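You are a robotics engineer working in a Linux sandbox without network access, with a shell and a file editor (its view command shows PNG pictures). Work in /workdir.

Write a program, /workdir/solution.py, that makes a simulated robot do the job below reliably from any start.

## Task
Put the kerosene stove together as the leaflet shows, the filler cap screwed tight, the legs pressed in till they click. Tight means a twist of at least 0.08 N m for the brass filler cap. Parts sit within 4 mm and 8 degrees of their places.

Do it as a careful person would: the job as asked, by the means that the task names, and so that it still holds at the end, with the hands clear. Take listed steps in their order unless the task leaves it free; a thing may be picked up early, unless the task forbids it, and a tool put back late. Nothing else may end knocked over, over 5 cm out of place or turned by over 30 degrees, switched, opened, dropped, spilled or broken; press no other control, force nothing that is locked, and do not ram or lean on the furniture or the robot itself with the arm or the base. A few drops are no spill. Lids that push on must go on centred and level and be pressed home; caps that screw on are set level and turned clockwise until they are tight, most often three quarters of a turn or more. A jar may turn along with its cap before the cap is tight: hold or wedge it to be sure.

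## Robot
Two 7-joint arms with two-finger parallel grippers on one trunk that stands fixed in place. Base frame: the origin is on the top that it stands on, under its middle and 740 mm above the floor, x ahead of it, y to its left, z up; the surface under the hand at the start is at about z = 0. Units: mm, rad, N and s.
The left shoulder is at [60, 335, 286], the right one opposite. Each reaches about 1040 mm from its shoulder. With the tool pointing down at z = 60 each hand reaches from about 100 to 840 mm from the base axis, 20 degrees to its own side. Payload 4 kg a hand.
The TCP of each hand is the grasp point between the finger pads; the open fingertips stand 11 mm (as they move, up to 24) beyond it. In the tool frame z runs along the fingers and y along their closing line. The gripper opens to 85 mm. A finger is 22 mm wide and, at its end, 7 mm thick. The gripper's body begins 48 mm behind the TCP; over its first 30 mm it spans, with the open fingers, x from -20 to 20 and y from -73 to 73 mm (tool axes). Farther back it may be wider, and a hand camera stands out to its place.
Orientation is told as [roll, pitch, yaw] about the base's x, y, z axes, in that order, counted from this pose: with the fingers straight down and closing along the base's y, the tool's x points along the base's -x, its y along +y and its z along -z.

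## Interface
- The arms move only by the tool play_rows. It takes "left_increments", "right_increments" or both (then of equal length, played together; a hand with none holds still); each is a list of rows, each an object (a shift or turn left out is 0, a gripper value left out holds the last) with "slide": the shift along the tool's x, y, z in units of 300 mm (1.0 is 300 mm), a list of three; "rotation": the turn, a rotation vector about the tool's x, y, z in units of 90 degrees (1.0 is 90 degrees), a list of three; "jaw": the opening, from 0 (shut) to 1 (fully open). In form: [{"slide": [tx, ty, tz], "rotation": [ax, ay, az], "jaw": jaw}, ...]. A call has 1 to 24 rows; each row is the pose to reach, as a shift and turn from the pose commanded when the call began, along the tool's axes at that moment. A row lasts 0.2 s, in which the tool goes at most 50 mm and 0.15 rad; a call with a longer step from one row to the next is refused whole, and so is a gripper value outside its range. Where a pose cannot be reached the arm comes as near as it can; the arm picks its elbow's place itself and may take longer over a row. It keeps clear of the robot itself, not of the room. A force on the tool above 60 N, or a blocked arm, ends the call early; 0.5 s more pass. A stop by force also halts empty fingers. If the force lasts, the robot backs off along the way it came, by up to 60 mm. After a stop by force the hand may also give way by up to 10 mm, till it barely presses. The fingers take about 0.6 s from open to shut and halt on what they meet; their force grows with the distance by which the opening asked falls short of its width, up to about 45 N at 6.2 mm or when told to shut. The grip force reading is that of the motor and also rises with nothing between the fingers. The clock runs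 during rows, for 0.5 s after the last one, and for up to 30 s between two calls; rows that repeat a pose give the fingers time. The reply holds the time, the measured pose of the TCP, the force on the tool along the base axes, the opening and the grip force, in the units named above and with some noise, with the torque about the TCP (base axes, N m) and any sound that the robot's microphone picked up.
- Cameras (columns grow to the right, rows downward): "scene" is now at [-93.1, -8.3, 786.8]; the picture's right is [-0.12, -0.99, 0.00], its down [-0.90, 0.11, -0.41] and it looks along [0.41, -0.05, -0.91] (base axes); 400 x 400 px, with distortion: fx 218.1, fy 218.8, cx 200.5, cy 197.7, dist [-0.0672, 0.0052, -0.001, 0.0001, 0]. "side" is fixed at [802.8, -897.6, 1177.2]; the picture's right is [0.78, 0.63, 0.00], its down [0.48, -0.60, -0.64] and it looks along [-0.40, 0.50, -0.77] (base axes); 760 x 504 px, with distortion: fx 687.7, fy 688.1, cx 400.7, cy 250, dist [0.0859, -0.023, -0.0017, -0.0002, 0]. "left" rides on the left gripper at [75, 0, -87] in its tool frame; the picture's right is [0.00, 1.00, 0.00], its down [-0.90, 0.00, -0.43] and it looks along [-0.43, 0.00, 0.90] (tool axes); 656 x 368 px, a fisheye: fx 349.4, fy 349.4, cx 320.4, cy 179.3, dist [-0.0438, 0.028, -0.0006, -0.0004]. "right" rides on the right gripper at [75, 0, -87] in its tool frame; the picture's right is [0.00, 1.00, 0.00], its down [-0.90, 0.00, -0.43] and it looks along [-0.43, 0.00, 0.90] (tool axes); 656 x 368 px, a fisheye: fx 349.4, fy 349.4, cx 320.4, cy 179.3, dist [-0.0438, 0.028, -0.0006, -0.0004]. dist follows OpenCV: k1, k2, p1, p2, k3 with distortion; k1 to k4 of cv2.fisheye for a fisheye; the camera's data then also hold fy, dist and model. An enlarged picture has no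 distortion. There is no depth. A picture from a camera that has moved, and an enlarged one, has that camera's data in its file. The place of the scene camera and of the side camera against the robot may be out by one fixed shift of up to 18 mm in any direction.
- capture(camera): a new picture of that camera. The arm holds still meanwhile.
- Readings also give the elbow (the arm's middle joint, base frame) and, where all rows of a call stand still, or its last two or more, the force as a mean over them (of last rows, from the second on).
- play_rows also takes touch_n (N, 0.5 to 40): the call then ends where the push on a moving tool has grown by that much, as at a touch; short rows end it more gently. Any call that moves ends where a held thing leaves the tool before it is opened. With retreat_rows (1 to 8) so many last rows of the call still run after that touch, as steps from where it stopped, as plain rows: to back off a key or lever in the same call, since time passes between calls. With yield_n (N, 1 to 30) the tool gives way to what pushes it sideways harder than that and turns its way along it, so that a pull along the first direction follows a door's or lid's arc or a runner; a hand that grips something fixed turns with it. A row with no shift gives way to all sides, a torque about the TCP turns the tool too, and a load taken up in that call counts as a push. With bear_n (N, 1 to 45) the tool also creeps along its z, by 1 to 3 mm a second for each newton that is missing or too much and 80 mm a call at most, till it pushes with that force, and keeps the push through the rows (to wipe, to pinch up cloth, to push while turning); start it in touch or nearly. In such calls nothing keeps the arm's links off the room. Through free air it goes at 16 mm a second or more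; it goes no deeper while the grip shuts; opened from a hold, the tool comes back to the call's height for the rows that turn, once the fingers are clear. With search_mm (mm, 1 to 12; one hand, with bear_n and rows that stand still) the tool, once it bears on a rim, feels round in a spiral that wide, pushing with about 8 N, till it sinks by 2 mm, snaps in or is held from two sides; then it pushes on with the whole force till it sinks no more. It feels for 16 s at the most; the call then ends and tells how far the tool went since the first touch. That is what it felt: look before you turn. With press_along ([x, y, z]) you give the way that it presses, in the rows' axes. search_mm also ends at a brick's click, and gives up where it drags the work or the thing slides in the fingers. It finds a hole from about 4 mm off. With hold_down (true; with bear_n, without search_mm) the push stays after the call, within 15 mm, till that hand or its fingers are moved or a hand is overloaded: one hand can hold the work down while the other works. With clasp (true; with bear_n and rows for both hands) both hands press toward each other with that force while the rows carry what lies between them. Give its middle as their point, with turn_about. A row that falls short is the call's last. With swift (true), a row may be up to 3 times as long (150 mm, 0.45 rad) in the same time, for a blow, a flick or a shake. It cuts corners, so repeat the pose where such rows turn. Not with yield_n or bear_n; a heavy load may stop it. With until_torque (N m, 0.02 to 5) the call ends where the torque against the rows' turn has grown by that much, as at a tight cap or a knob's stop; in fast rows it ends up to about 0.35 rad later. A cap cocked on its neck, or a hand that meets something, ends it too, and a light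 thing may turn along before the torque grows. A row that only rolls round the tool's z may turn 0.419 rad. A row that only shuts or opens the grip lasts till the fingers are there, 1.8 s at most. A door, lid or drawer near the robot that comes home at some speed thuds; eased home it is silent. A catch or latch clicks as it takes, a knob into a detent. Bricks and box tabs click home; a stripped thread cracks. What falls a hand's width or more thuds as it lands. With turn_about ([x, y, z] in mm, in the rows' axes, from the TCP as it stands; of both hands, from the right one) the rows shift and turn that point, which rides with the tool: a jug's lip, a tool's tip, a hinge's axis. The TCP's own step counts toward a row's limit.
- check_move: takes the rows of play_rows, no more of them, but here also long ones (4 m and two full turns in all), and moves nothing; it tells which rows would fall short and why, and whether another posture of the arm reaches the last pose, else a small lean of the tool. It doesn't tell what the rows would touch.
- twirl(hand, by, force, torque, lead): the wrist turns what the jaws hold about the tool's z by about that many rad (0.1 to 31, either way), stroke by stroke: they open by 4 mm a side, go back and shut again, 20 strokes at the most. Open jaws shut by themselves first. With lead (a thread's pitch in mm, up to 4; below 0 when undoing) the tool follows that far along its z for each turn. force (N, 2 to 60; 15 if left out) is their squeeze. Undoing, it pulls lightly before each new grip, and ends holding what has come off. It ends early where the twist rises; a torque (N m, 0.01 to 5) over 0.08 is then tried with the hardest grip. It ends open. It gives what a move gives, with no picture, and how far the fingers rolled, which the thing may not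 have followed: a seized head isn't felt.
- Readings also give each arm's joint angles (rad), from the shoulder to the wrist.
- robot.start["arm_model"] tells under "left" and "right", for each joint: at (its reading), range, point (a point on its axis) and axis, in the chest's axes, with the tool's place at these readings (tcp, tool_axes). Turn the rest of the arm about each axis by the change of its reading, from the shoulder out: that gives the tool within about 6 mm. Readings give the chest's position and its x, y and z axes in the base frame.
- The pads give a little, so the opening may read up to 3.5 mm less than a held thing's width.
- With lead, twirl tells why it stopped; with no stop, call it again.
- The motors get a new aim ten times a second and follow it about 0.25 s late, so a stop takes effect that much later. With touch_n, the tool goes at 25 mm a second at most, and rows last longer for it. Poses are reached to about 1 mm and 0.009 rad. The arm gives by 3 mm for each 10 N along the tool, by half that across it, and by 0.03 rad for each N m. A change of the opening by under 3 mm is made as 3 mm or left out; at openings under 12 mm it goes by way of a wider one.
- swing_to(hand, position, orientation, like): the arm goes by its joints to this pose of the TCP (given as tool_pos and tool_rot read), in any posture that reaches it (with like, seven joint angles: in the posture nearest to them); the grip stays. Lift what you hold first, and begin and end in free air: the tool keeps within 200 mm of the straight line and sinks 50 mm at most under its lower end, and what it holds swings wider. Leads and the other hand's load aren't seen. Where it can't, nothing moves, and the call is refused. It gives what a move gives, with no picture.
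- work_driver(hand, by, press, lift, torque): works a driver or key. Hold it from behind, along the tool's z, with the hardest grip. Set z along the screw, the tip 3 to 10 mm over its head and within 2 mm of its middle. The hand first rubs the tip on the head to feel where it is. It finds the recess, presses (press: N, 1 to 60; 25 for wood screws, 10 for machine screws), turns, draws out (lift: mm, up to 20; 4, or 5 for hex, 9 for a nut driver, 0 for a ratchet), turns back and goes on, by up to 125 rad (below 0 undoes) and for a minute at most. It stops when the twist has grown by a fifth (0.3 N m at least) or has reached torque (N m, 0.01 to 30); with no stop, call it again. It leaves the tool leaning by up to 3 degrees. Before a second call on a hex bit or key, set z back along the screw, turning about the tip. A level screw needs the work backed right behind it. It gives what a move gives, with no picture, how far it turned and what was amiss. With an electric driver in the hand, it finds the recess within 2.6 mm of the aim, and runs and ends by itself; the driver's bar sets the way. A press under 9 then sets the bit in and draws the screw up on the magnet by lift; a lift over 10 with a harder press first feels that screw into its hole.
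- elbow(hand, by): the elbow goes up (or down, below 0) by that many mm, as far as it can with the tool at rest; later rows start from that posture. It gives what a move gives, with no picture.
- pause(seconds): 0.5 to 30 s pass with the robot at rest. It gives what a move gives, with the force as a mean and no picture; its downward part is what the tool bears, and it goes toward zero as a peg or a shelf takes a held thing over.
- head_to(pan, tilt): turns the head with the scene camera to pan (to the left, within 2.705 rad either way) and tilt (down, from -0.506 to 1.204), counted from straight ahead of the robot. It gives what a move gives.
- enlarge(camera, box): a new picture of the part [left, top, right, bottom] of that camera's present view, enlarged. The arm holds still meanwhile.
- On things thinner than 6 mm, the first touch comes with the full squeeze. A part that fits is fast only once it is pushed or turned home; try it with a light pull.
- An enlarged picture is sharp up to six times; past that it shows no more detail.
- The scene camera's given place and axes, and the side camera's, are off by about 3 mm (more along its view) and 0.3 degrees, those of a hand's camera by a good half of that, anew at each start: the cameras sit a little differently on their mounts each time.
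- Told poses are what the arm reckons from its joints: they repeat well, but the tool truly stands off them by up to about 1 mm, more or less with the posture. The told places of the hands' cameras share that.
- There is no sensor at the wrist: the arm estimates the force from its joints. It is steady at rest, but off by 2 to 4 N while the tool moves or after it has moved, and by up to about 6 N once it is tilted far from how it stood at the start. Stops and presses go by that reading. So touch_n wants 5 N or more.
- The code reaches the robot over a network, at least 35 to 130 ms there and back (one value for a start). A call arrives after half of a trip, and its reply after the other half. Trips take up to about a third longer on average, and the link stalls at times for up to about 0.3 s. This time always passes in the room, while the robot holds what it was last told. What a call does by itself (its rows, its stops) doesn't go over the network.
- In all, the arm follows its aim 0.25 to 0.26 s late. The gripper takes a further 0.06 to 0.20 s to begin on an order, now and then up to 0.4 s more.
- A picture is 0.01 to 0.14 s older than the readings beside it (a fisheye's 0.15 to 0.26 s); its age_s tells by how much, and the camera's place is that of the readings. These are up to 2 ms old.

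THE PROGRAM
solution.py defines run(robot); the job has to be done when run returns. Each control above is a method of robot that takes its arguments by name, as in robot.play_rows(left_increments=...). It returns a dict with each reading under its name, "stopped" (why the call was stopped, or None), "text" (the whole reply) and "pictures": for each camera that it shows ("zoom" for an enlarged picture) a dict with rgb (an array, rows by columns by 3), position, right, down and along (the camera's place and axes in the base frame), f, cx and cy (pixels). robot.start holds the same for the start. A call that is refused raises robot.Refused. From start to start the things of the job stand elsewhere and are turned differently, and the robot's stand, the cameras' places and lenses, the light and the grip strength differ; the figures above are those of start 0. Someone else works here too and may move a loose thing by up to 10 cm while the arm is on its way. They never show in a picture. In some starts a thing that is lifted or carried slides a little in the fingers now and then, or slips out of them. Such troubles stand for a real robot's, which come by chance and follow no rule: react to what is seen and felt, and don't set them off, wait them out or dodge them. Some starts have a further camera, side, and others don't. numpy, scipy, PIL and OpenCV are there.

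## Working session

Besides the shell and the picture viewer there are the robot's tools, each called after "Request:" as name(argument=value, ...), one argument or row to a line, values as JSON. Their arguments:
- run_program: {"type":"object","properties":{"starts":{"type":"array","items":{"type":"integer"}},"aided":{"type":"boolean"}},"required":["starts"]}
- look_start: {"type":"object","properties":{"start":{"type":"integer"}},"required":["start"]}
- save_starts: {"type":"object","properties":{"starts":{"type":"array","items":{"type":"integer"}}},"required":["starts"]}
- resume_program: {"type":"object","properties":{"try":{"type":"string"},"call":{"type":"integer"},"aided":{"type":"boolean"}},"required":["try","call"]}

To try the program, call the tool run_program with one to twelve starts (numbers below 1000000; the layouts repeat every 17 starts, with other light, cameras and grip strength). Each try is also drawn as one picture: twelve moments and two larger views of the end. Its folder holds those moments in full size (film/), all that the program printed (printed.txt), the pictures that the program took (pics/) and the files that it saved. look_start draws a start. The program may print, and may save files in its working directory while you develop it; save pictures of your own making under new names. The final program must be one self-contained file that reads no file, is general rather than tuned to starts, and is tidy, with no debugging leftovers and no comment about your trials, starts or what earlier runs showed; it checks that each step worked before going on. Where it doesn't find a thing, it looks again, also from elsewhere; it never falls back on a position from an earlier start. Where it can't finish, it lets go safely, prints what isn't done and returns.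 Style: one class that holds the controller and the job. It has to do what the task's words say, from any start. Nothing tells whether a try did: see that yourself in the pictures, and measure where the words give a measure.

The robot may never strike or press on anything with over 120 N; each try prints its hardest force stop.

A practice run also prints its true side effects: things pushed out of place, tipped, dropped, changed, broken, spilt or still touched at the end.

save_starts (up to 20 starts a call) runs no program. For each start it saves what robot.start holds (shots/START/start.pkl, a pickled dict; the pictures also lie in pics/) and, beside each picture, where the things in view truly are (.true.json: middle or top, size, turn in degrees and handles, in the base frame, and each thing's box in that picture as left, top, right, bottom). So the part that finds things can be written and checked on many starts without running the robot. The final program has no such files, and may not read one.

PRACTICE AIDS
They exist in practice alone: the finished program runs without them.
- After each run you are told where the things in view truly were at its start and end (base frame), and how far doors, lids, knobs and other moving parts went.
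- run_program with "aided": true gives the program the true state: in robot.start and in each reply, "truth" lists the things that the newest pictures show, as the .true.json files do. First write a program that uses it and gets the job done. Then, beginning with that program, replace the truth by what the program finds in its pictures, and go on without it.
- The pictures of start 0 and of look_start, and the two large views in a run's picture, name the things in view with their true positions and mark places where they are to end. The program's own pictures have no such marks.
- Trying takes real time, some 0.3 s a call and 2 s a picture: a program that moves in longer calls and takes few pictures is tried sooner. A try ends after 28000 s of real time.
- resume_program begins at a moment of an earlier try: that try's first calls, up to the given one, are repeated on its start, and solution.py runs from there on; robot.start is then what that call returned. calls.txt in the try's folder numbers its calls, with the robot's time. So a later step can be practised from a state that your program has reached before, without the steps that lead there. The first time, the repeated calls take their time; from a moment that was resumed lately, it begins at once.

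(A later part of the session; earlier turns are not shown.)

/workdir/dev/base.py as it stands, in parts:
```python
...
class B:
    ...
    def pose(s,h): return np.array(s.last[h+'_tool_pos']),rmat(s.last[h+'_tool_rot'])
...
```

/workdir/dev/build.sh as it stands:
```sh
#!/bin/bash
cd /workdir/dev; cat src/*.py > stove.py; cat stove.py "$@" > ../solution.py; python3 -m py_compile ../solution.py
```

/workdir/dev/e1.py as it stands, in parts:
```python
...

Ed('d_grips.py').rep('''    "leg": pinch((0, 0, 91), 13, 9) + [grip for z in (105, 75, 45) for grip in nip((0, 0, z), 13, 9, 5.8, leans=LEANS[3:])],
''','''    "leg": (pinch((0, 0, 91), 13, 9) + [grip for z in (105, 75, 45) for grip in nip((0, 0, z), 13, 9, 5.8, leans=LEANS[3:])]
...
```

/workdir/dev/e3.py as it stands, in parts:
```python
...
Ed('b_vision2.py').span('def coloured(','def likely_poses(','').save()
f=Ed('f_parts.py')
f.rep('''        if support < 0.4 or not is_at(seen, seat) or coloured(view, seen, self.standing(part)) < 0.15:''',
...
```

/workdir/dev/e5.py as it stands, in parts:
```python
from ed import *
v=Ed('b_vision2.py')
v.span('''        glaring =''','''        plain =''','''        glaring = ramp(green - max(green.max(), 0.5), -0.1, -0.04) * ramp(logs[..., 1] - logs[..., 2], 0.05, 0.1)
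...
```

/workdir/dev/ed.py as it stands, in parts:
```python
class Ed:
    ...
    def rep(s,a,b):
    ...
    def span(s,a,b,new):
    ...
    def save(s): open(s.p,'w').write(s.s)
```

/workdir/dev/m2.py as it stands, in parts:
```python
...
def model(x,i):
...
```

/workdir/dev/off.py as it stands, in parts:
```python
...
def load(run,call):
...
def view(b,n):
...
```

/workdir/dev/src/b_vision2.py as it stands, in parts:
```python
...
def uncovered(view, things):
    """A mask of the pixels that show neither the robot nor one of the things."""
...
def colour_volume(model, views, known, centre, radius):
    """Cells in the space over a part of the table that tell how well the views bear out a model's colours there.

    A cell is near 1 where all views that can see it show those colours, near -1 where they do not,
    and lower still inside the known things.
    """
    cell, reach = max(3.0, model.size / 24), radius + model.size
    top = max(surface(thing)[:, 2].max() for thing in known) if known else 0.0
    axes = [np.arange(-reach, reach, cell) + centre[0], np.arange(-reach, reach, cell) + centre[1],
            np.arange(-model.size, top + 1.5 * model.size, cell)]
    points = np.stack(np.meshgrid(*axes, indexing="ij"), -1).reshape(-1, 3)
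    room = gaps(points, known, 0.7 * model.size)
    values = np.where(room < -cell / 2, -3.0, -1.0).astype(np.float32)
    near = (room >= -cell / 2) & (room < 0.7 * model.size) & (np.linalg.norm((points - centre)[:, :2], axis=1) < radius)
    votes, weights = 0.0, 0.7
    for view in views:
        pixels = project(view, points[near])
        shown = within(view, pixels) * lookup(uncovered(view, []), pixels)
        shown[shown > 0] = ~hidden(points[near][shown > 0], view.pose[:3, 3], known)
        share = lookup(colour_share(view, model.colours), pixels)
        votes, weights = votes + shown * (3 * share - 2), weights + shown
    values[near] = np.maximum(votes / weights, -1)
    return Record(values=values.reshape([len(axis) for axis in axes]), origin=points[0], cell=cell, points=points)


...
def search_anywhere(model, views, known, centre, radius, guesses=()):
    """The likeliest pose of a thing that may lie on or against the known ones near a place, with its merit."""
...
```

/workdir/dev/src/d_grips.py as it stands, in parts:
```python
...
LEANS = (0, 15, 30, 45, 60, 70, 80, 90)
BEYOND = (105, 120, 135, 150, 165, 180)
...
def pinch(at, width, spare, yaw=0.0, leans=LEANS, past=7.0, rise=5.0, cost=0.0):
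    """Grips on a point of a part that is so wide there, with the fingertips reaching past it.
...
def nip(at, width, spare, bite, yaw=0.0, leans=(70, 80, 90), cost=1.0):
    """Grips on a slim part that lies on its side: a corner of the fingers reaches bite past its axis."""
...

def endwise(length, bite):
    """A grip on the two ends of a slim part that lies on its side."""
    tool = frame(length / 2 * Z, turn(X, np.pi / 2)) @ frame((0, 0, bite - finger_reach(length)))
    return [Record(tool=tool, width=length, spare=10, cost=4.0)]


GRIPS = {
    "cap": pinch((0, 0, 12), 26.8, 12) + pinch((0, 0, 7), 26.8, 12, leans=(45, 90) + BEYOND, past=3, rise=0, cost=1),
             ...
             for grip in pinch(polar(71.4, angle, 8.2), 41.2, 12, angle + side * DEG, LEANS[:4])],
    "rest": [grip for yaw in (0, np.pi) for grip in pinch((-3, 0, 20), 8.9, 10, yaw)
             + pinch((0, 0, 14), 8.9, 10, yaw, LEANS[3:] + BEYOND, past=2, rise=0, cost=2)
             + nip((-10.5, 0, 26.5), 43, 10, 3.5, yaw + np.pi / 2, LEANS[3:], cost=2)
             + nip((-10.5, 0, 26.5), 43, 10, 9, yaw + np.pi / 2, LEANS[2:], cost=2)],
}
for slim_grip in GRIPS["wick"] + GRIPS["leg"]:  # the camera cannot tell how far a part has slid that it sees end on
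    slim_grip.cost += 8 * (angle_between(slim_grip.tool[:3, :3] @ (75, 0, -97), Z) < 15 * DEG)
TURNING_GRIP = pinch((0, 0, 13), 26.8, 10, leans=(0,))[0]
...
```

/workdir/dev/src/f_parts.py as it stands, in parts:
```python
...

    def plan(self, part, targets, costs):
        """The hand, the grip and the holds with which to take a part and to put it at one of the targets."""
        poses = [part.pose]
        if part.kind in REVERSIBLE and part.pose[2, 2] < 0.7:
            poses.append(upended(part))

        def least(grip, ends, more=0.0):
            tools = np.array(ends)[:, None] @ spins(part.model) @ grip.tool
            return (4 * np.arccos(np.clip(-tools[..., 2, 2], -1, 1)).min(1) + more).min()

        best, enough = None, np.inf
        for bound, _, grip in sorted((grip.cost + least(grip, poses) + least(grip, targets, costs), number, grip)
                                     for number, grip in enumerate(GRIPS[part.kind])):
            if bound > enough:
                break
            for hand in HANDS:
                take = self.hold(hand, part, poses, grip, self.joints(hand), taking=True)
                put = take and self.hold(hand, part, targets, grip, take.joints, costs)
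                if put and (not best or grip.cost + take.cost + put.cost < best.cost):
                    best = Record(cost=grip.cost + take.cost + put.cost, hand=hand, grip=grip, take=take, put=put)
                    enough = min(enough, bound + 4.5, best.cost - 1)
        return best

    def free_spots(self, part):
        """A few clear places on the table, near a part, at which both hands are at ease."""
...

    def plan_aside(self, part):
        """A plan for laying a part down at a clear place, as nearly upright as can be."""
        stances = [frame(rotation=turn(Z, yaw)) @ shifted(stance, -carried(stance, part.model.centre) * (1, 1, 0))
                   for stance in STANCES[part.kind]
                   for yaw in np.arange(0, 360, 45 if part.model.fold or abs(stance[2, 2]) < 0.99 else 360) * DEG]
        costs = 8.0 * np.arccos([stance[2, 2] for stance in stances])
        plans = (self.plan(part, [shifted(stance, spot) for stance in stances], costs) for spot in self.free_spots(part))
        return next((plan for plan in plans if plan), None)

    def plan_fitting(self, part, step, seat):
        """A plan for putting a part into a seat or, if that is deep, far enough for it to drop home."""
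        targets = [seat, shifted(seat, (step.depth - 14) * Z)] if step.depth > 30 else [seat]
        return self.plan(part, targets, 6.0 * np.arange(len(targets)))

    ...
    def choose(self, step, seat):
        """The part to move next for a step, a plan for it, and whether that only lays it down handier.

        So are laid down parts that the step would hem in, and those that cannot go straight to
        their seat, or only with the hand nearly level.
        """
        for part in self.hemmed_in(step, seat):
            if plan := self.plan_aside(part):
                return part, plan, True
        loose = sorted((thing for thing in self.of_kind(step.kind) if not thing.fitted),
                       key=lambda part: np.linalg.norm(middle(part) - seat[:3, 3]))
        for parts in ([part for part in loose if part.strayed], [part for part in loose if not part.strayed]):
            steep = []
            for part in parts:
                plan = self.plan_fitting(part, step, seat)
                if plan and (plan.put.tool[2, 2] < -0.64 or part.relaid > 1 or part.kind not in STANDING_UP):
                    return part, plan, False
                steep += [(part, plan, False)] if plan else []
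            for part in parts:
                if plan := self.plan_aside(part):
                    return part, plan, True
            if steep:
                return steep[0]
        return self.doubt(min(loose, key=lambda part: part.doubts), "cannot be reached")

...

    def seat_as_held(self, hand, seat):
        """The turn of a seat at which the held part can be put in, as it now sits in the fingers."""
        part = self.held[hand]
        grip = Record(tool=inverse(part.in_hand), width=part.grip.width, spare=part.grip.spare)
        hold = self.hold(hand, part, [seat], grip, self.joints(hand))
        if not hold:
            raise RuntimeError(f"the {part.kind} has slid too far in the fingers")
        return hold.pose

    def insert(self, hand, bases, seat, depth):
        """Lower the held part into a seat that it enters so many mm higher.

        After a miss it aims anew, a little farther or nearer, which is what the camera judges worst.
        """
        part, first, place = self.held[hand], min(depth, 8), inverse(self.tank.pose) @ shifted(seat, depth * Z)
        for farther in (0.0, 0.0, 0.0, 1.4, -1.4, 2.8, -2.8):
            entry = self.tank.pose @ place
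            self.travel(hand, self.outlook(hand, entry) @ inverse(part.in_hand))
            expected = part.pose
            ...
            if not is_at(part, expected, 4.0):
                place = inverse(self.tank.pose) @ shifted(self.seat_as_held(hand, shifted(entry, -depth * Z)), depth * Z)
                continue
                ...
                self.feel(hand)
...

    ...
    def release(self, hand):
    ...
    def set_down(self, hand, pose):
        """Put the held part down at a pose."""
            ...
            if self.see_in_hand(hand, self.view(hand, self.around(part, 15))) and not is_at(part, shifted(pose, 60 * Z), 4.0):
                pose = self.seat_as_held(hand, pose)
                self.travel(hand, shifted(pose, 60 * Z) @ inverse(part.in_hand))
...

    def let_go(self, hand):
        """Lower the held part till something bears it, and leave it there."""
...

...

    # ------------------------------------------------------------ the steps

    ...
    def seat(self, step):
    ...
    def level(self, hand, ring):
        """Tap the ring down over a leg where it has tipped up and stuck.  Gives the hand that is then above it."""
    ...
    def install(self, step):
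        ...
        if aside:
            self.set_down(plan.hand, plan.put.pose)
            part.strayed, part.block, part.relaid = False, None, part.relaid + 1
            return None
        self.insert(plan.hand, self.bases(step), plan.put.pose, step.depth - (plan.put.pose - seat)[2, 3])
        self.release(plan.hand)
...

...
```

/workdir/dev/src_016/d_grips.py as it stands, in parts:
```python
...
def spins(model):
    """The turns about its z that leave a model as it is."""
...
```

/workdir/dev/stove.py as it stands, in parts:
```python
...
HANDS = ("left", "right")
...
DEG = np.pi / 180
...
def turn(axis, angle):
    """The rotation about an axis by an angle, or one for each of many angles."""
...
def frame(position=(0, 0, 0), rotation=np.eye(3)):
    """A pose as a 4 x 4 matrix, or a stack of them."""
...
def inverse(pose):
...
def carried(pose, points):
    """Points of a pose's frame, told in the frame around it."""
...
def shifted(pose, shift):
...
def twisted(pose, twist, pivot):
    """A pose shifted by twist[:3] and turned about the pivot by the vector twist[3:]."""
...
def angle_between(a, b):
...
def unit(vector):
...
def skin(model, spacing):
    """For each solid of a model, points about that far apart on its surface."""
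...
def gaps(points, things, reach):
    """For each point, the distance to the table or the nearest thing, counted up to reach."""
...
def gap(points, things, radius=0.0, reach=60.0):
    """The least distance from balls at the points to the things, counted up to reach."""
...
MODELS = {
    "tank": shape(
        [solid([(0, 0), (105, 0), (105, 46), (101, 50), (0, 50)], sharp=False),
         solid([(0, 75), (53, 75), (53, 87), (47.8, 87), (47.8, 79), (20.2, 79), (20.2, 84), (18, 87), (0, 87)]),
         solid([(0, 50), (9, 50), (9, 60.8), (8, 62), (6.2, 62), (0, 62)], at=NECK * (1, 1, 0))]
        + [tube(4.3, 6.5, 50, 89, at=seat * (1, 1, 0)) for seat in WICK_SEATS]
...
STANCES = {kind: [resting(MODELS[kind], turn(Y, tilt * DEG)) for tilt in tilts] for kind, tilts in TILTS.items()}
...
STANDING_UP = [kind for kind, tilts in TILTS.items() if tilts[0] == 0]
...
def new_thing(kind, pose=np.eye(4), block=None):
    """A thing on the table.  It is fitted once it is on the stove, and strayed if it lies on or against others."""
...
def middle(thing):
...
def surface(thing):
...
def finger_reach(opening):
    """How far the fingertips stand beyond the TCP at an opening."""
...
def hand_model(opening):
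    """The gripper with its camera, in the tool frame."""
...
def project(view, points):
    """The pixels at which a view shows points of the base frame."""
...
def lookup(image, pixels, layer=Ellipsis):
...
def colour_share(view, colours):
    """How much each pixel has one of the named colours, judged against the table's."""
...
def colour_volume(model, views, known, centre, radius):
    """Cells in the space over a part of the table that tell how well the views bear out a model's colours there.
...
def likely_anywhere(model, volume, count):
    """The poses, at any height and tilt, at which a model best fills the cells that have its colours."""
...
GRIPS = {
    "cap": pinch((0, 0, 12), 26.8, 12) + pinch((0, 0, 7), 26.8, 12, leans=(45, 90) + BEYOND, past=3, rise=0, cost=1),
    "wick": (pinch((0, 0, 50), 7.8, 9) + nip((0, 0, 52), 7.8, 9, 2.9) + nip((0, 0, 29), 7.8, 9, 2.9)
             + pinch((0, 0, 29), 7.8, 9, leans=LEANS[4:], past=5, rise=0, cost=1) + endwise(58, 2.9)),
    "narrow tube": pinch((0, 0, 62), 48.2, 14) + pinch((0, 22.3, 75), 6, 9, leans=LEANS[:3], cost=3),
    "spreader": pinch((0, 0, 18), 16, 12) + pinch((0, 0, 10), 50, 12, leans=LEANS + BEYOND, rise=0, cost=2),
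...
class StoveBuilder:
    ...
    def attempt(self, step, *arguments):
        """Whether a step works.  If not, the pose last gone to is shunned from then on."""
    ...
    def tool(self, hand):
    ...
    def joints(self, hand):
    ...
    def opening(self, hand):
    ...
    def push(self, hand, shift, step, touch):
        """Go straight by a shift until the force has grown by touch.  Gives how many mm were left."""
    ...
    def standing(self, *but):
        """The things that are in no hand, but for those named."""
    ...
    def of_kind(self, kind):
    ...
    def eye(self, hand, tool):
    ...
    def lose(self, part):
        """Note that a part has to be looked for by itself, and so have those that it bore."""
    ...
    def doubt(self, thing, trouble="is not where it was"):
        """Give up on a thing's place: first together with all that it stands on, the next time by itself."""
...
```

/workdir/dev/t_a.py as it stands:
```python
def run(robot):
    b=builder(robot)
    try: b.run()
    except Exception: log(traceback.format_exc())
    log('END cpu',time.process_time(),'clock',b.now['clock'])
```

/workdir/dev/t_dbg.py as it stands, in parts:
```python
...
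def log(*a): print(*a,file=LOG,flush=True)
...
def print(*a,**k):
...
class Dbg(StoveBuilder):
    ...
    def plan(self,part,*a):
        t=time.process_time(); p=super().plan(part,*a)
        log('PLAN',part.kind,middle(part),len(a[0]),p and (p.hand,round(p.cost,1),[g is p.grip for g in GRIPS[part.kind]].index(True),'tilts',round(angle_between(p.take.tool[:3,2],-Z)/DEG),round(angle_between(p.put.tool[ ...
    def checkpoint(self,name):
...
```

View /tmp/m.png

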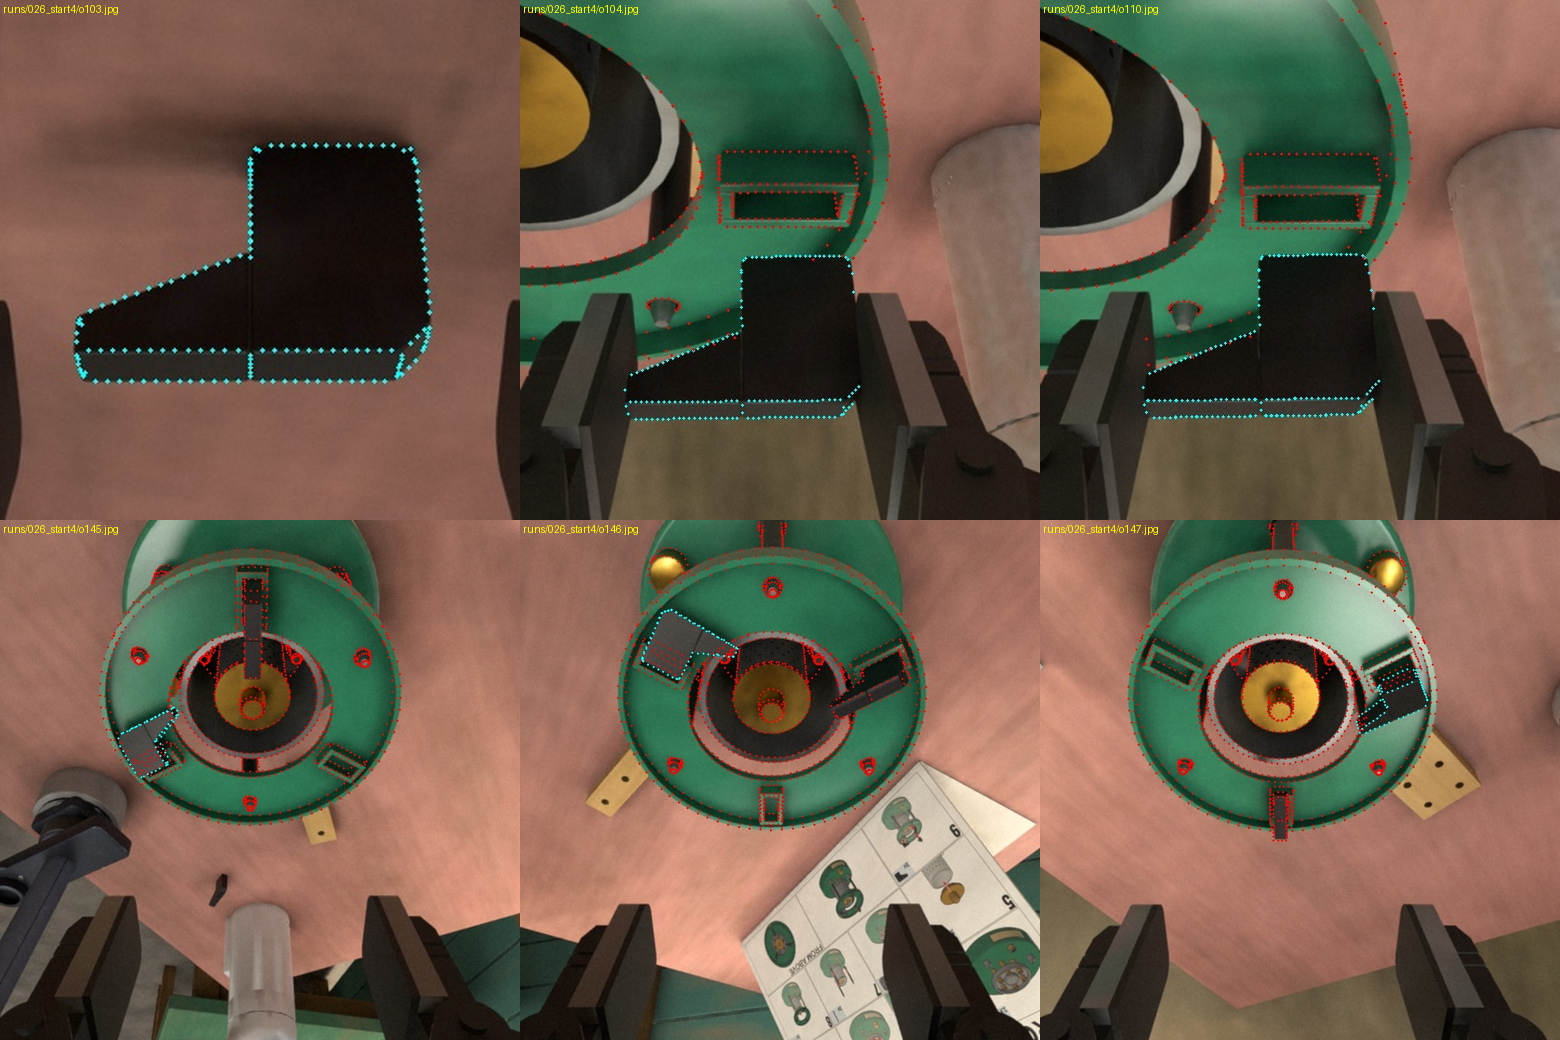

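```bash
cd /workdir/dev; cat > e6.py <<'EOF'
from ed import *
g=Ed('d_grips.py')
g.span('def endwise(','GRIPS = {','''def endwise(length, bite, yaws=(0,)):
    """Grips on the two ends of a part that lies on its side, with the fingertips reaching bite past its axis."""
    tips = frame((0, 0, bite - finger_reach(length)))
    return [Record(tool=frame(length / 2 * Z, turn(Z, yaw * DEG) @ turn(X, side * DEG)) @ tips, width=length, spare=10, cost=4.0)
            for yaw in yaws for side in (90, -90)]


''')
g.span('''    "rest": [grip''','''}
for slim''','''    "rest": ([grip for yaw in (0, np.pi) for grip in pinch((-3, 0, 20), 8.9, 10, yaw)
              + pinch((0, 0, 14), 8.9, 10, yaw, LEANS[3:] + BEYOND, past=2, rise=0, cost=2)
              + nip((-10.5, 0, 26.5), 43, 10, 3.5, yaw + np.pi / 2, LEANS[3:], cost=2)
              + nip((-10.5, 0, 26.5), 43, 10, 9, yaw + np.pi / 2, LEANS[2:], cost=2)
              + pinch((-10.5, 0, 24), 43, 8, yaw + np.pi / 2, (75, 90, 105), past=-1, rise=0, cost=6)]
             + [grip for bite in (3.5, 0) for grip in endwise(30, bite, (-20, 0, 20, 160, 180, 200))]),
''').save()
f=Ed('f_parts.py')
f.span('''    def plan_aside(self, part):''','''    def plan_fitting(''','''    def lays(self, part):
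        """For each of a few clear places, the poses in which a part can rest there, and a cost for those not upright."""
        stances = [frame(rotation=turn(Z, yaw)) @ shifted(stance, -carried(stance, part.model.centre) * (1, 1, 0))
                   for stance in STANCES[part.kind]
                   for yaw in np.arange(0, 360, 45 if part.model.fold or abs(stance[2, 2]) < 0.99 else 360) * DEG]
        for spot in self.free_spots(part):
            yield shifted(np.array(stances), spot), 8.0 * np.arccos([stance[2, 2] for stance in stances])

    def plan_aside(self, part):
        """A plan for laying a part down at a clear place."""
        return next(filter(None, (self.plan(part, *lay) for lay in self.lays(part))), None)

''')
f.rep('''        their seat, or only with the hand nearly level.
''','''        their seat, or only awkwardly: with the hand nearly level, or a pot rest held lengthwise.
''')
f.span('''            steep = []''','''        return self.doubt(min(loose''','''            fallbacks = []
            for part in parts:
                if plan := self.plan_fitting(part, step, seat):
                    awkward = plan.put.tool[2, 2] > -0.64 or (part.kind == "rest" and plan.grip.width > 10)
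                    if not awkward or part.relaid > 1 or part.kind not in STANDING_UP:
                        return part, plan, False
                    fallbacks.append((part, plan, False))
            for part in parts:
                if part.relaid < 3 and (plan := self.plan_aside(part)):
                    return part, plan, True
            if fallbacks:
                return fallbacks[0]
''')
f.span('''    def seat_as_held(''','''    def insert(''','''    def as_held(self, hand, targets, costs=0.0):
        """The target, and its turn, at which the held part can best be put as it now sits in the fingers."""
        part = self.held[hand]
        grip = Record(tool=inverse(part.in_hand), width=part.grip.width, spare=part.grip.spare)
        hold = self.hold(hand, part, targets, grip, self.joints(hand), costs)
        if not hold:
            raise RuntimeError(f"the {part.kind} cannot be put there as it is held")
        return hold.pose

''')
f.rep('self.seat_as_held(hand, shifted(entry, -depth * Z))','self.as_held(hand, [shifted(entry, -depth * Z)])')
f.rep('self.seat_as_held(hand, pose)','self.as_held(hand, [pose])')
f.rep('(0.0, 0.0, 0.0, 1.4, -1.4, 2.8, -2.8)','(0.0, 0.0, 1.0, -1.0, 0.0, 2.0, -2.0, 3.0, -3.0, 1.5, -1.5)')
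f.span('''    def let_go(self''','''    # ------------------------------------------------------------ the steps''','''    def lay_aside(self, hand, poses, costs=0.0):
        """Put the held part down on the table at one of the poses."""
        part = self.held[hand]
        self.set_down(hand, self.as_held(hand, poses, costs))
        part.strayed, part.block, part.relaid = False, None, part.relaid + 1

    def let_go(self, hand):
        """Lower the held part till something bears it, and leave it there."""
        part = self.held[hand]
        for _ in range(6):
            if self.push(hand, -72 * Z, 3.0, 7) > 3:
                break
        self.release(hand)
        self.lose(part)

    def put_back(self, hand):
        """Empty a hand: where the part came from if that is near or a hole, else at a clear place, else right there."""
        part = self.held[hand]
        if part.block or np.linalg.norm((part.pose - part.origin)[:3, 3]) < 12:
            self.attempt(self.set_down, hand, part.origin)
        for lay in self.lays(part):
            if self.held[hand]:
                self.attempt(self.lay_aside, hand, *lay)
        if self.held[hand]:
            self.let_go(hand)

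    def recover(self):
        """Put back what the hands hold, and take them clear of what they were at."""
        for hand in HANDS:
            if self.held[hand]:
                self.attempt(self.put_back, hand)
            if self.tool(hand)[2, 3] < 300:
                self.attempt(self.set_jaw, hand, self.opening(hand) + 5)
                self.attempt(self.push, hand, 60 * self.way_out[hand], 10.0, 15)
            self.way_out[hand] = Z

''')
f.rep('''            self.set_down(plan.hand, plan.put.pose)
            part.strayed, part.block, part.relaid = False, None, part.relaid + 1
            return None
''','''            self.lay_aside(plan.hand, plan.put.pose)
            return None
''')
f.rep('''    def lay_aside(self, hand, poses, costs=0.0):
        """Put the held part down on the table at one of the poses."""
        part = self.held[hand]
        self.set_down(hand, self.as_held(hand, poses, costs))
''','''    def lay_aside(self, hand, pose):
        """Put the held part down at a pose on the bare table."""
        part = self.held[hand]
        self.set_down(hand, pose)
''')
f.rep('''self.attempt(self.lay_aside, hand, *lay)''','''self.attempt(lambda: self.lay_aside(hand, self.as_held(hand, *lay)))''')
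f.save()
EOF
python3 e6.py; ./build.sh t_dbg.py t_a.py; cat > x8.py <<'EOF'
from off import *
b=load('026_start4',851); step=b.steps[15]
t=time.process_time()
part,p,aside=b.choose(step,b.seat(step))
print(middle(part),p.hand,p.cost,aside,p.grip.width,p.put.pose[:3,2],round(angle_between(p.take.tool[:3,2],-Z)/DEG),round(angle_between(p.put.tool[:3,2],-Z)/DEG),time.process_time()-t)
part.pose=p.put.pose; part.strayed=False; part.relaid=1
for k in range(3):
    p=b.plan_fitting(part,step,b.seat(step)); print('fit',p and (p.grip.width,p.put.tool[2,2]))
    p=b.plan_aside(part); print(p.hand,p.cost,p.grip.width,p.put.pose[:3,2],p.put.pose[:3,3],round(angle_between(p.take.tool[:3,2],-Z)/DEG),round(angle_between(p.put.tool[:3,2],-Z)/DEG),time.process_time()-t); part.pose=p.put.pose
EOF
python3 x8.py
```

```text
[407.45 -75.9   15.  ] left 0.40883941224017495 True 8.9 [0. 0. 1.] 0 0 7.527164046999999
fit None
left 0.40883941224017495 8.9 [0. 0. 1.] [414.88 -68.47   0.  ] 0 0 14.124374945
fit None
left 0.40883941224017495 8.9 [0. 0. 1.] [414.88 -68.47   0.  ] 0 0 20.926441423
fit None
left 0.40883941224017495 8.9 [0. 0. 1.] [414.88 -68.47   0.  ] 0 0 27.813428022
```

```bash
cd /workdir/dev; cat > x8.py <<'EOF'
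from off import *
b=load('026_start4',851); part=[t for t in b.of_kind('rest') if t.strayed][0]
print(part.pose, gap(surface(part),b.standing(part)))
others=b.standing(part)
for k,g in enumerate(GRIPS['rest']):
    tool=part.pose@g.tool; tilt=np.arccos(-tool[2,2])/DEG
    if tilt>60 or abs(tool[2,1])>0.75: continue
    shut=carried(tool,hand_model(round(g.width)).skin); op=carried(tool,hand_model(round(g.width+g.spare)).skin)
    up=unit(Z-tool[:3,1]*tool[2,1]); res=[]
    for way in (up,-tool[:3,2]):
        sw=op+np.array([0,12,30,60])[:,None,None]*way; res+= [gap(sw,others,reach=12),4*gap(sw,[part],reach=3)+1]
    print(k,g.width,'tilt %.0f'%tilt,'shut %.1f'%gap(shut,others),np.round(res,1),[bool(b.hold(h,part,[part.pose],g,b.joints(h),taking=True)) for h in HANDS])
EOF
python3 x8.py
```

```text
[[ -1.     0.02   0.03 218.45]
 [  0.04   0.42   0.91 102.34]
 [  0.01   0.91  -0.42 198.43]
 [  0.     0.     0.     1.  ]] 0.0
37 43 tilt 25 shut -2.4 [-1.4 13.  -1.4 13. ] [False, False]
38 43 tilt 35 shut -1.4 [-0.9 13.  -0.9 13. ] [False, False]
39 43 tilt 45 shut -1.4 [-0.9 13.  -0.9 13. ] [False, False]
40 43 tilt 55 shut -1.4 [-0.9 13.  -0.9 13. ] [False, False]
47 43 tilt 25 shut -2.8 [-1.4 13.  -1.4 13. ] [False, False]
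48 43 tilt 35 shut -2.8 [-1.4 13.  -1.4 13. ] [False, False]
49 43 tilt 45 shut -2.3 [-1.4 13.  -1.4 13. ] [False, False]
50 43 tilt 55 shut -2.8 [-1.4 13.  -1.4 13. ] [False, False]
59 43 tilt 10 shut -1.4 [ 0. 13.  0. 13.] [False, False]
60 43 tilt 25 shut -1.4 [-0.5 13.  -0.5 13. ] [False, False]
61 43 tilt 40 shut -0.9 [-1.4 13.  -1.4 13. ] [False, False]
108 43 tilt 55 shut -1.4 [-0.9 13.  -0.9 13. ] [False, False]
109 43 tilt 45 shut -1.4 [-0.9 13.  -0.9 13. ] [False, False]
110 43 tilt 35 shut -1.4 [-0.9 13.  -0.9 13. ] [False, False]
111 43 tilt 25 shut -2.4 [-1.4 13.  -1.4 13. ] [False, False]
120 43 tilt 55 shut -2.8 [-1.4 13.  -1.4 13. ] [False, False]
121 43 tilt 45 shut -2.3 [-1.4 13.  -1.4 13. ] [False, False]
122 43 tilt 35 shut -2.8 [-1.4 13.  -1.4 13. ] [False, False]
123 43 tilt 25 shut -2.8 [-1.4 13.  -1.4 13. ] [False, False]
127 43 tilt 40 shut -0.9 [-1.4 13.  -1.4 13. ] [False, False]
128 43 tilt 25 shut -1.4 [-0.5 13.  -0.5 13. ] [False, False]
129 43 tilt 10 shut -1.4 [ 0. 13.  0. 13.] [False, False]
130 30 tilt 31 shut -2.8 [-2.8 13.  -2.8 13. ] [False, False]
132 30 tilt 25 shut -1.9 [-2.8 13.  -2.8 13. ] [False, False]
134 30 tilt 32 shut -2.8 [-2.8 13.  -2.8 13. ] [False, False]
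137 30 tilt 31 shut -2.8 [-2.8 13.  -2.8 13. ] [False, False]
139 30 tilt 25 shut -1.9 [-2.8 13.  -2.8 13. ] [False, False]
141 30 tilt 32 shut -2.8 [-2.8 13.  -2.8 13. ] [False, False]
142 30 tilt 31 shut -2.3 [-2.3 13.  -2.3 13. ] [False, False]
144 30 tilt 25 shut -1.4 [-1.4 13.  -1.4 13. ] [False, False]
146 30 tilt 32 shut -2.3 [-2.8 13.  -2.8 13. ] [False, False]
149 30 tilt 31 shut -2.3 [-2.3 13.  -2.3 13. ] [False, False]
151 30 tilt 25 shut -1.4 [-1.4 13.  -1.4 13. ] [False, False]
153 30 tilt 32 shut -2.3 [-2.8 13.  -2.8 13. ] [False, False]
```

```bash
cd /workdir/dev; cat > e7.py <<'EOF'
from ed import *
g=Ed('d_grips.py')
g.span('''    "rest": ([grip''','''}
for slim''','''    "rest": [grip for yaw in (0, np.pi) for grip in pinch((-3, 0, 20), 8.9, 10, yaw)
             + pinch((0, 0, 14), 8.9, 10, yaw, LEANS[3:] + BEYOND, past=2, rise=0, cost=2)
             + nip((-10.5, 0, 26.5), 43, 10, 3.5, yaw + np.pi / 2, LEANS[3:], cost=2)
             + nip((-10.5, 0, 26.5), 43, 10, 9, yaw + np.pi / 2, LEANS[2:], cost=2) + endwise(30, 2.9, yaw)],
''')
g.span('def endwise(','GRIPS = {','''def endwise(length, bite, yaw=0.0):
    """Grips on the two ends of a part that lies on its side, with the fingertips reaching bite past its axis."""
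    tips = frame((0, 0, bite - finger_reach(length)))
    return [Record(tool=frame(length / 2 * Z, turn(Z, yaw) @ turn(X, side * DEG)) @ tips, width=length, spare=10, cost=4.0)
            for side in (90, -90)]


''')
g.s+='''

def purchase(points, width):
    """How far inside their rims both pads bear, right opposite each other, on points told in the tool frame."""
    x, y, z = points.T
    inset = np.minimum(11 - np.abs(x), finger_reach(width) - z)
    near = (inset > -3) & (np.abs(y) < width / 2 + 6)
    if not near.any() or np.abs(np.abs([y[near].min(), y[near].max()]) - width / 2).max() > 1:
        return 0.0
    one, other = near & (y < y[near].min() + 0.15), near & (y > y[near].max() - 0.15)
    apart = cKDTree(points[other][:, ::2]).query(points[one][:, ::2])[0]
    return inset[one][apart < 3].max(initial=0.0)


def makeshift_grips(part, others):
    """Grips for a part that lies awkwardly: the usual ones, slid and swung till the fingers are free of the others."""
    random, points, found = np.random.default_rng(0), np.vstack(skin(part.model, max(1, part.model.size / 100))), []
    usual = [(grip, tool) for grip in GRIPS[part.kind] for tool in spins(part.model) @ grip.tool
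             if (part.pose @ tool)[2, 2] < -0.5]
    for number in random.integers(len(usual), size=4000) if usual else ():
        grip, tool = usual[number]
        twist = random.uniform((-12, 0, -7, 0, -0.4, 0), (12, 0, 2, 0, 0.4, 0))
        tool = tool @ twisted(np.eye(4), twist, finger_reach(grip.width) * Z)
        firm = purchase(carried(inverse(tool), points), grip.width)
        if firm > 2:
            fingers = np.vstack([hand_model(round(grip.width + spare)).skin for spare in (0, 7)])
            free = gaps(carried(part.pose @ tool, fingers), others, 2.5).min()
            if free > 1:
                found.append(Record(tool=tool, width=grip.width, spare=7, cost=6.5 - free - min(firm, 4)))
    return sorted(found, key=lambda grip: grip.cost)[:20]
'''
g.save()
f=Ed('f_parts.py')
f.rep('def plan(self, part, targets, costs):','def plan(self, part, grips, targets, costs):')
f.rep('enumerate(GRIPS[part.kind])):','enumerate(grips)):')
f.rep('def plan_aside(self, part):','def plan_aside(self, part, grips):')
f.rep('self.plan(part, *lay)','self.plan(part, grips, *lay)')
f.rep('self.plan(part, targets, 6.0','self.plan(part, GRIPS[part.kind], targets, 6.0')
f.rep('''            if plan := self.plan_aside(part):''','''            if plan := self.plan_aside(part, GRIPS[part.kind]):''')
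f.rep('''(plan := self.plan_aside(part)):''','''(plan := self.plan_aside(part, GRIPS[part.kind])):''')
f.rep('''                return fallbacks[0]
''','''                return fallbacks[0]
            for part in parts:
                if part.relaid < 3 and (plan := self.plan_aside(part, makeshift_grips(part, self.standing(part)))):
                    return part, plan, True
''')
f.save()
s=open('t_dbg.py').read()
s=s.replace("len(a[0]),p and (p.hand,round(p.cost,1),[g is p.grip for g in GRIPS[part.kind]].index(True)","len(a[1]),p and (p.hand,round(float(p.cost),1),([g is p.grip for g in GRIPS[part.kind]]+[True]).index(True),len(a[0])")
open('t_dbg.py','w').write(s)
EOF
python3 e7.py; ./build.sh t_dbg.py t_a.py; cat > x8.py <<'EOF'
from off import *
b=load('026_start4',851); step=b.steps[15]
part=[t for t in b.of_kind('rest') if t.strayed][0]
t=time.process_time(); G=makeshift_grips(part,b.standing(part)); print(len(G),[(g.width,round(g.cost,1)) for g in G],time.process_time()-t)
part,p,aside=b.choose(step,b.seat(step))
print(middle(part),p.hand,p.cost,aside,p.grip.width,p.put.pose[:3,2],round(angle_between(p.take.tool[:3,2],-Z)/DEG),round(angle_between(p.put.tool[:3,2],-Z)/DEG),time.process_time()-t)
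part.pose=p.put.pose; part.strayed=False; part.relaid=1
for k in range(2):
    p=b.plan_fitting(part,step,b.seat(step)); print('fit',p and (p.grip.width,p.put.tool[2,2]))
    p=b.plan_aside(part,GRIPS['rest']); print(p.hand,p.cost,p.grip.width,p.put.pose[:3,2],p.put.pose[:3,3],round(angle_between(p.take.tool[:3,2],-Z)/DEG),round(angle_between(p.put.tool[:3,2],-Z)/DEG),time.process_time()-t); part.pose=p.put.pose
EOF
python3 x8.py
```

```text
5 [(30, np.float64(2.2)), (30, np.float64(2.2)), (30, np.float64(2.2)), (30, np.float64(2.5)), (30, np.float64(2.8))] 13.557131687
[229.43 115.54 192.08] left 23.482611755752018 True 30 [0.71 0.71 0.  ] 25 6 28.396770052999997
fit (43, np.float64(-0.7062677994690317))
left 10.815791042421516 43 [0. 0. 1.] [464.88 216.68   0.  ] 30 60 30.895499022
fit (8.9, np.float64(-0.9999980430897344))
left 0.6870193435382923 8.9 [0. 0. 1.] [507.45 113.6    0.  ] 0 0 34.660945591
```

```bash
cd /workdir/dev; ls *.py | tr '\n' ' '; cat > x9.py <<'EOF'
from off import *
b=load('026_start4',686); vs=[view(b,n) for n in (113,114,115,116)]
known=[new_thing(k,p) for k,p in vs[0].things]; model=MODELS['rest']
true=[t for t in load('026_start4',851).of_kind('rest') if t.strayed][0]
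near=(middle(b.lost[0])+2*middle(b.tank))/3; radius=115+model.size/4
known=[t for t in known if np.linalg.norm((surface(t)-near)[:,:2],axis=1).min()<radius+60]
vol=colour_volume(model,vs,known,near,radius)
cells=(carried(true.pose,model.core)-vol.origin)/vol.cell
print('true colour',np.maximum(map_coordinates(vol.values,cells.T,order=0,cval=-1),-1).mean(),[lookup(colour_share(v,('dark',)),project(v,carried(true.pose,model.core))).mean() for v in vs])
P=likely_anywhere(model,vol,60)
for p in P[:60:2]:
    cells=(carried(p,model.core)-vol.origin)/vol.cell
    print(carried(p,model.centre).round(),np.maximum(map_coordinates(vol.values,cells.T,order=0,cval=-1),-1).mean().round(2))
ims=[np.vstack([cv2.resize(v.rgb[...,::-1],(400,400)),cv2.resize(np.dstack([(255*colour_share(v,('dark',))).astype(np.uint8)]*3),(400,400))]) for v in vs]
cv2.imwrite('/tmp/m.png',np.hstack(ims))
EOF
python3 x9.py
```

```text
ba.py base.py bench.py bench_make.py dv.py e1.py e2.py e3.py e4.py e5.py e6.py e7.py ed.py k0.py m1.py m2.py m3.py m4.py meas.py mont.py off.py pl.py stove.py t1.py t2.py t_a.py t_b.py t_dbg.py t_state.py t_survey.py w.py x1.py x2.py x3.py x4.py x5.py x6.py x7.py x8.py zs.py true colour 0.56753415 [np.float32(0.5851749), np.float32(1.0), np.float32(1.0), np.float32(1.0)]
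[278. 128. 155.] 0.81
[320.  83. 155.] 0.81
[299. 134. 152.] 0.8
[269. 128. 158.] 0.81
[275.  68. 158.] 0.81
[323.  95. 161.] 0.79
[296. 134. 155.] 0.8
[299. 134. 161.] 0.81
[266.  74. 155.] 0.78
[293. 131. 164.] 0.82
[293. 134. 158.] 0.78
[260.  89. 164.] 0.78
[293. 131. 158.] 0.85
[269. 125. 158.] 0.82
[266.  77. 152.] 0.79
[314. 125. 167.] 0.79
[290. 134. 164.] 0.76
[257. 101. 158.] 0.77
[320.  83. 161.] 0.79
[308. 131. 155.] 0.78
[287. 134. 158.] 0.77
[287. 134. 152.] 0.78
[269.  77. 164.] 0.74
[314.  74. 161.] 0.77
[311.  74. 146.] 0.75
[257. 104. 158.] 0.82
[257.  89. 158.] 0.79
[314.  74. 158.] 0.73
[308. 125. 161.] 0.79
[257. 104. 161.] 0.77
```

View /tmp/m.png

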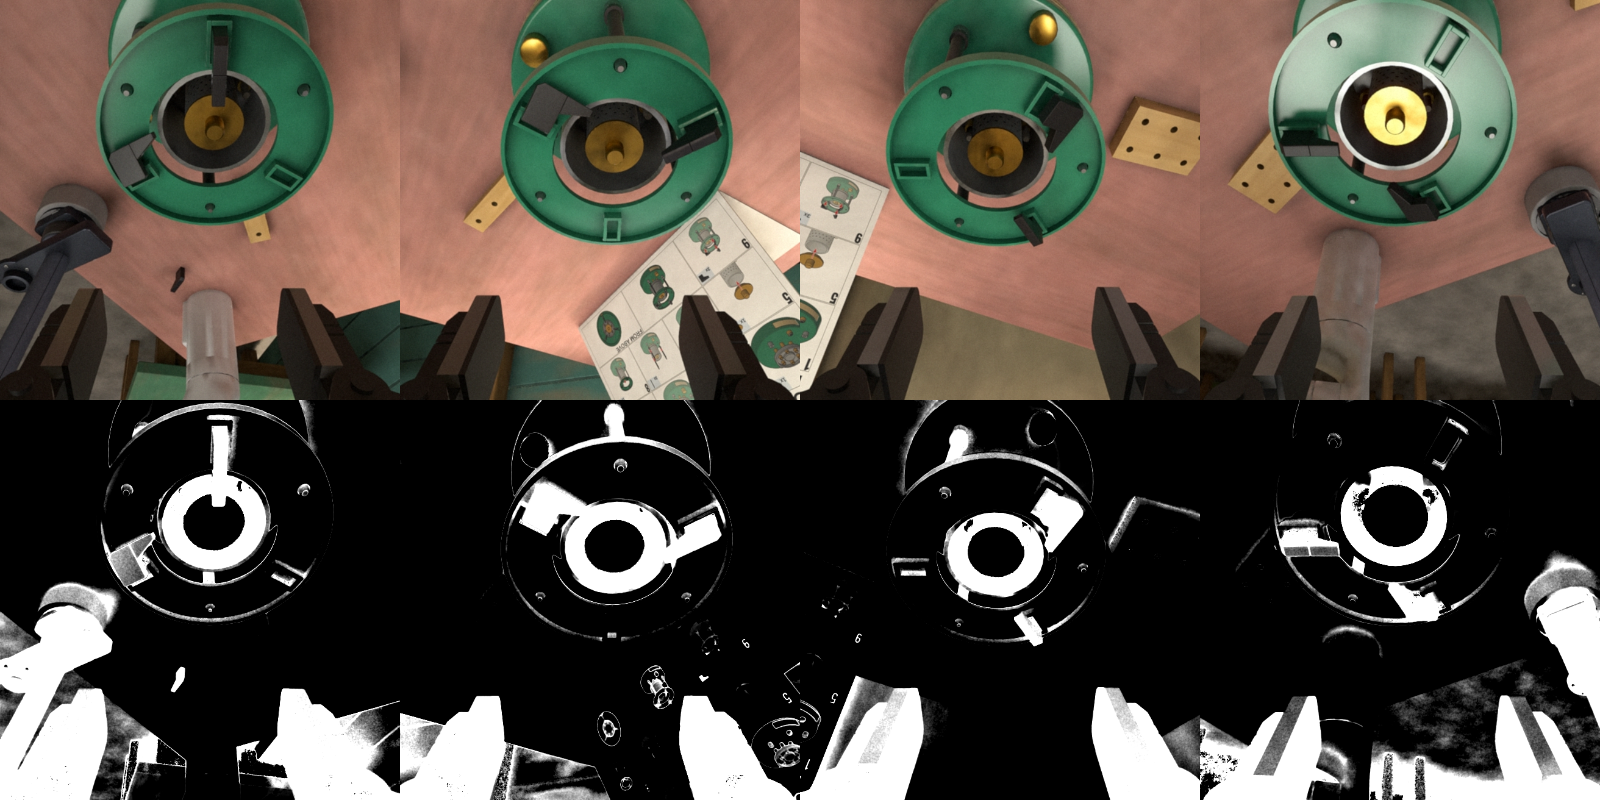

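```bash
cd /workdir/dev; cat > e8.py <<'EOF'
from ed import *
v=Ed('b_vision2.py')
v.rep('''        share = lookup(colour_share(view, model.colours), pixels)
''','''        share = lookup(np.minimum(colour_share(view, model.colours), 0.73 + 0.27 * uncovered(view, tubes)), pixels)
''').rep('''    votes, weights = 0.0, 0.7
''','''    votes, weights = 0.0, 0.7
    tubes = [thing for thing in known if "steel" in thing.model.colours and "dark" in model.colours]
''').rep('''    and lower still inside the known things.
''','''    and lower still inside the known things.  Darkness says little where a flame tube accounts for it.
''').save()
g=Ed('d_grips.py')
g.rep('''            free = gaps(carried(part.pose @ tool, fingers), others, 2.5).min()''','''            free = gaps(carried(part.pose @ tool, fingers[fingers[:, 2] > -5]), others, 2.5).min()''').save()
EOF
python3 e8.py; ./build.sh t_dbg.py t_a.py; cat > x9.py <<'EOF'
from off import *
b=load('025_start8',587)
for d in sorted(glob.glob('/workdir/runs/02[2-6]_*')):
    for l in open(d+'/log.txt'):
        m=re.match(r'ANYWHERE (rest|leg) (\[.*?\]) merit (\S+) \[(.*?)\]',l)
        if not m: continue
        b.dir=d; vs=[view(b,n) for n in eval(m[2])]; model=MODELS[m[1]]
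        known=[new_thing(k,p) for k,p in vs[0].things]
        tank=[t for t in known if t.kind=='tank'][0]; old=np.array(m[4].split(),float)
        if np.linalg.norm((old-middle(tank))[:2])>130: continue
        r=search_anywhere(model,vs,known,middle(tank),115+model.size/4)
        print(d[-12:],m[1],m[2],'old',m[3],old.round(),'new %.2f'%r.merit,middle(r).round(),[t['centre'] for t in vs[1].now['truth'] if m[1] in t['name']],flush=True)
EOF
timeout 570 python3 x9.py
```

```text
s/023_start3 rest [114, 115, 116, 117] old 0.63 [411. -33. 205.] new 0.57 [410. -33. 205.] [[411.0, -32.0, 205.0], [806.0, -228.0, 10.0], [901.0, -263.0, 15.0]]
/024_start12 rest [112, 113, 114, 115] old 0.23 [301. -81.  13.] new 0.23 [351.   9.  60.] [[276.0, -324.0, 15.0], [237.0, -348.0, 15.0], [263.0, -411.0, 15.0]]
/025_start12 rest [107, 108, 109, 110] old 0.55 [228.  30. 195.] new 0.50 [227.  30. 195.] [[319.0, 81.0, 202.0], [228.0, 30.0, 196.0], [263.0, -411.0, 15.0]]
s/026_start4 rest [113, 114, 115, 116] old 0.20 [269. 126. 152.] new 0.56 [229. 116. 192.] [[230.0, 116.0, 192.0], [54.0, -217.0, 15.0], [322.0, 151.0, 197.0]]
s/026_start4 rest [145, 146, 147, 148] old 0.59 [229. 116. 192.] new 0.58 [229. 116. 191.] [[230.0, 116.0, 192.0], [54.0, -217.0, 15.0], [322.0, 151.0, 197.0]]
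```

```bash
cd /workdir/dev; cat state.sh; ./state.sh 026_start4 686; ./build.sh t_dbg.py t_state.py t_a.py; ls ../runs/026_start4 | grep -v "^[ov][0-9]" | tr '\n' ' '; sed -n 684,688p ../runs/026_start4/calls.txt | cut -c1-150
```

```text
#!/bin/bash
# state.sh run call -> t_state.py
python3 -c "
import base64,zlib,sys,glob
f=glob.glob('/workdir/runs/$1*/ck%04d.pkl'%$2)[0]
open('/workdir/dev/t_state.py','w').write('\nSTATE=%r\n'%base64.b64encode(zlib.compress(open(f,'rb').read())))"
calls.txt ck0096.pkl ck0171.pkl ck0201.pkl ck0229.pkl ck0255.pkl ck0283.pkl ck0307.pkl ck0337.pkl ck0363.pkl ck0388.pkl ck0411.pkl ck0451.pkl ck0487.pkl ck0526.pkl ck0539.pkl ck0564.pkl ck0606.pkl ck0686.pkl ck0851.pkl ck0864.pkl ck0878.pkl ck0892.pkl ck0905.pkl ck0918.pkl ck0932.pkl ck0946.pkl ck0961.pkl ck0975.pkl film film.png log.txt pics printed.txt solution.py 684 1154.1 s play_rows
685 1155.3 s play_rows
686 1158.3 s play_rows
687 1162.2 s swing_to
688 1163.3 s pause
```

Request:
resume_program(
  try="026_start4",
  call=686,
  aided=true,
)

```text
start 4: the program ran to its end; ended at 1456 s after 135 calls; force stops 0; side effects: none; picture: runs/027_start4/film.png
truly, at the start (base frame, mm): stiff wick middle [219.0, 353.0, 33.0], turned -76.0 degrees; stiff wick middle [257.0, 363.0, 33.0], turned -76.0 degrees; stiff wick middle [228.0, 314.0, 33.0], turned -76.0 degrees; stiff wick middle [267.0, 324.0, 33.0], turned -76.0 degrees; stiff wick middle [238.0, 276.0, 33.0], turned -76.0 degrees; stiff wick middle [277.0, 285.0, 33.0], turned -76.0 degrees; narrow flame tube middle [325.0, 407.0, 40.0], turned 103.0 degrees; brass flame spreader middle [462.0, 555.0, 13.0], turned 23.0 degrees; wide flame tube middle [460.0, 395.0, 44.0], turned 53.0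 degrees; stove top ring middle [377.0, -136.0, 8.0], turned -90.0 degrees; iron pot rest middle [135.0, -15.0, 15.0], turned -173.0 degrees; iron pot rest middle [54.0, -217.0, 15.0], turned 32.0 degrees; iron pot rest middle [165.0, -246.0, 15.0], turned 132.0 degrees; brass filler cap middle [239.0, 463.0, 9.0], turned -159.0 degrees; stove leg middle [252.0, -95.0, 74.0], turned -103.0 degrees; stove leg middle [242.0, -139.0, 74.0], turned -103.0 degrees
truly, at the end (base frame, mm): stiff wick middle [291.0, 65.0, 79.0], turned -1.0 degrees; stiff wick middle [320.0, 81.0, 79.0], turned -108.0 degrees; stiff wick middle [261.0, 117.0, 79.0], turned -92.0 degrees; stiff wick middle [261.0, 83.0, 79.0], turned -91.0 degrees; stiff wick middle [291.0, 133.0, 79.0], turned -91.0 degrees; stiff wick middle [321.0, 116.0, 79.0], turned -94.0 degrees; narrow flame tube middle [291.0, 99.0, 119.0], turned 43.0 degrees; brass flame spreader middle [291.0, 98.0, 165.0], turned -54.0 degrees; wide flame tube middle [292.0, 99.0, 123.0], turned -19.0 degrees; stove top ring middle [291.0, 99.0, 184.0], turned -90.0 degrees; iron pot rest middle [321.0, 46.0, 197.0], turned -61.0 degrees; iron pot rest middle [230.0, 100.0, 197.0], turned 180.0 degrees; iron pot rest middle [321.0, 151.0, 197.0], turned 60.0 degrees; brass filler cap middle [205.0, 100.0, 59.0], turned 144.0 degrees; stove leg middle [366.0, 99.0, 120.0], turned -31.0 degrees; stove leg middle [254.0, 165.0, 120.0], turned 89.0 degrees
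The stove is together.
```

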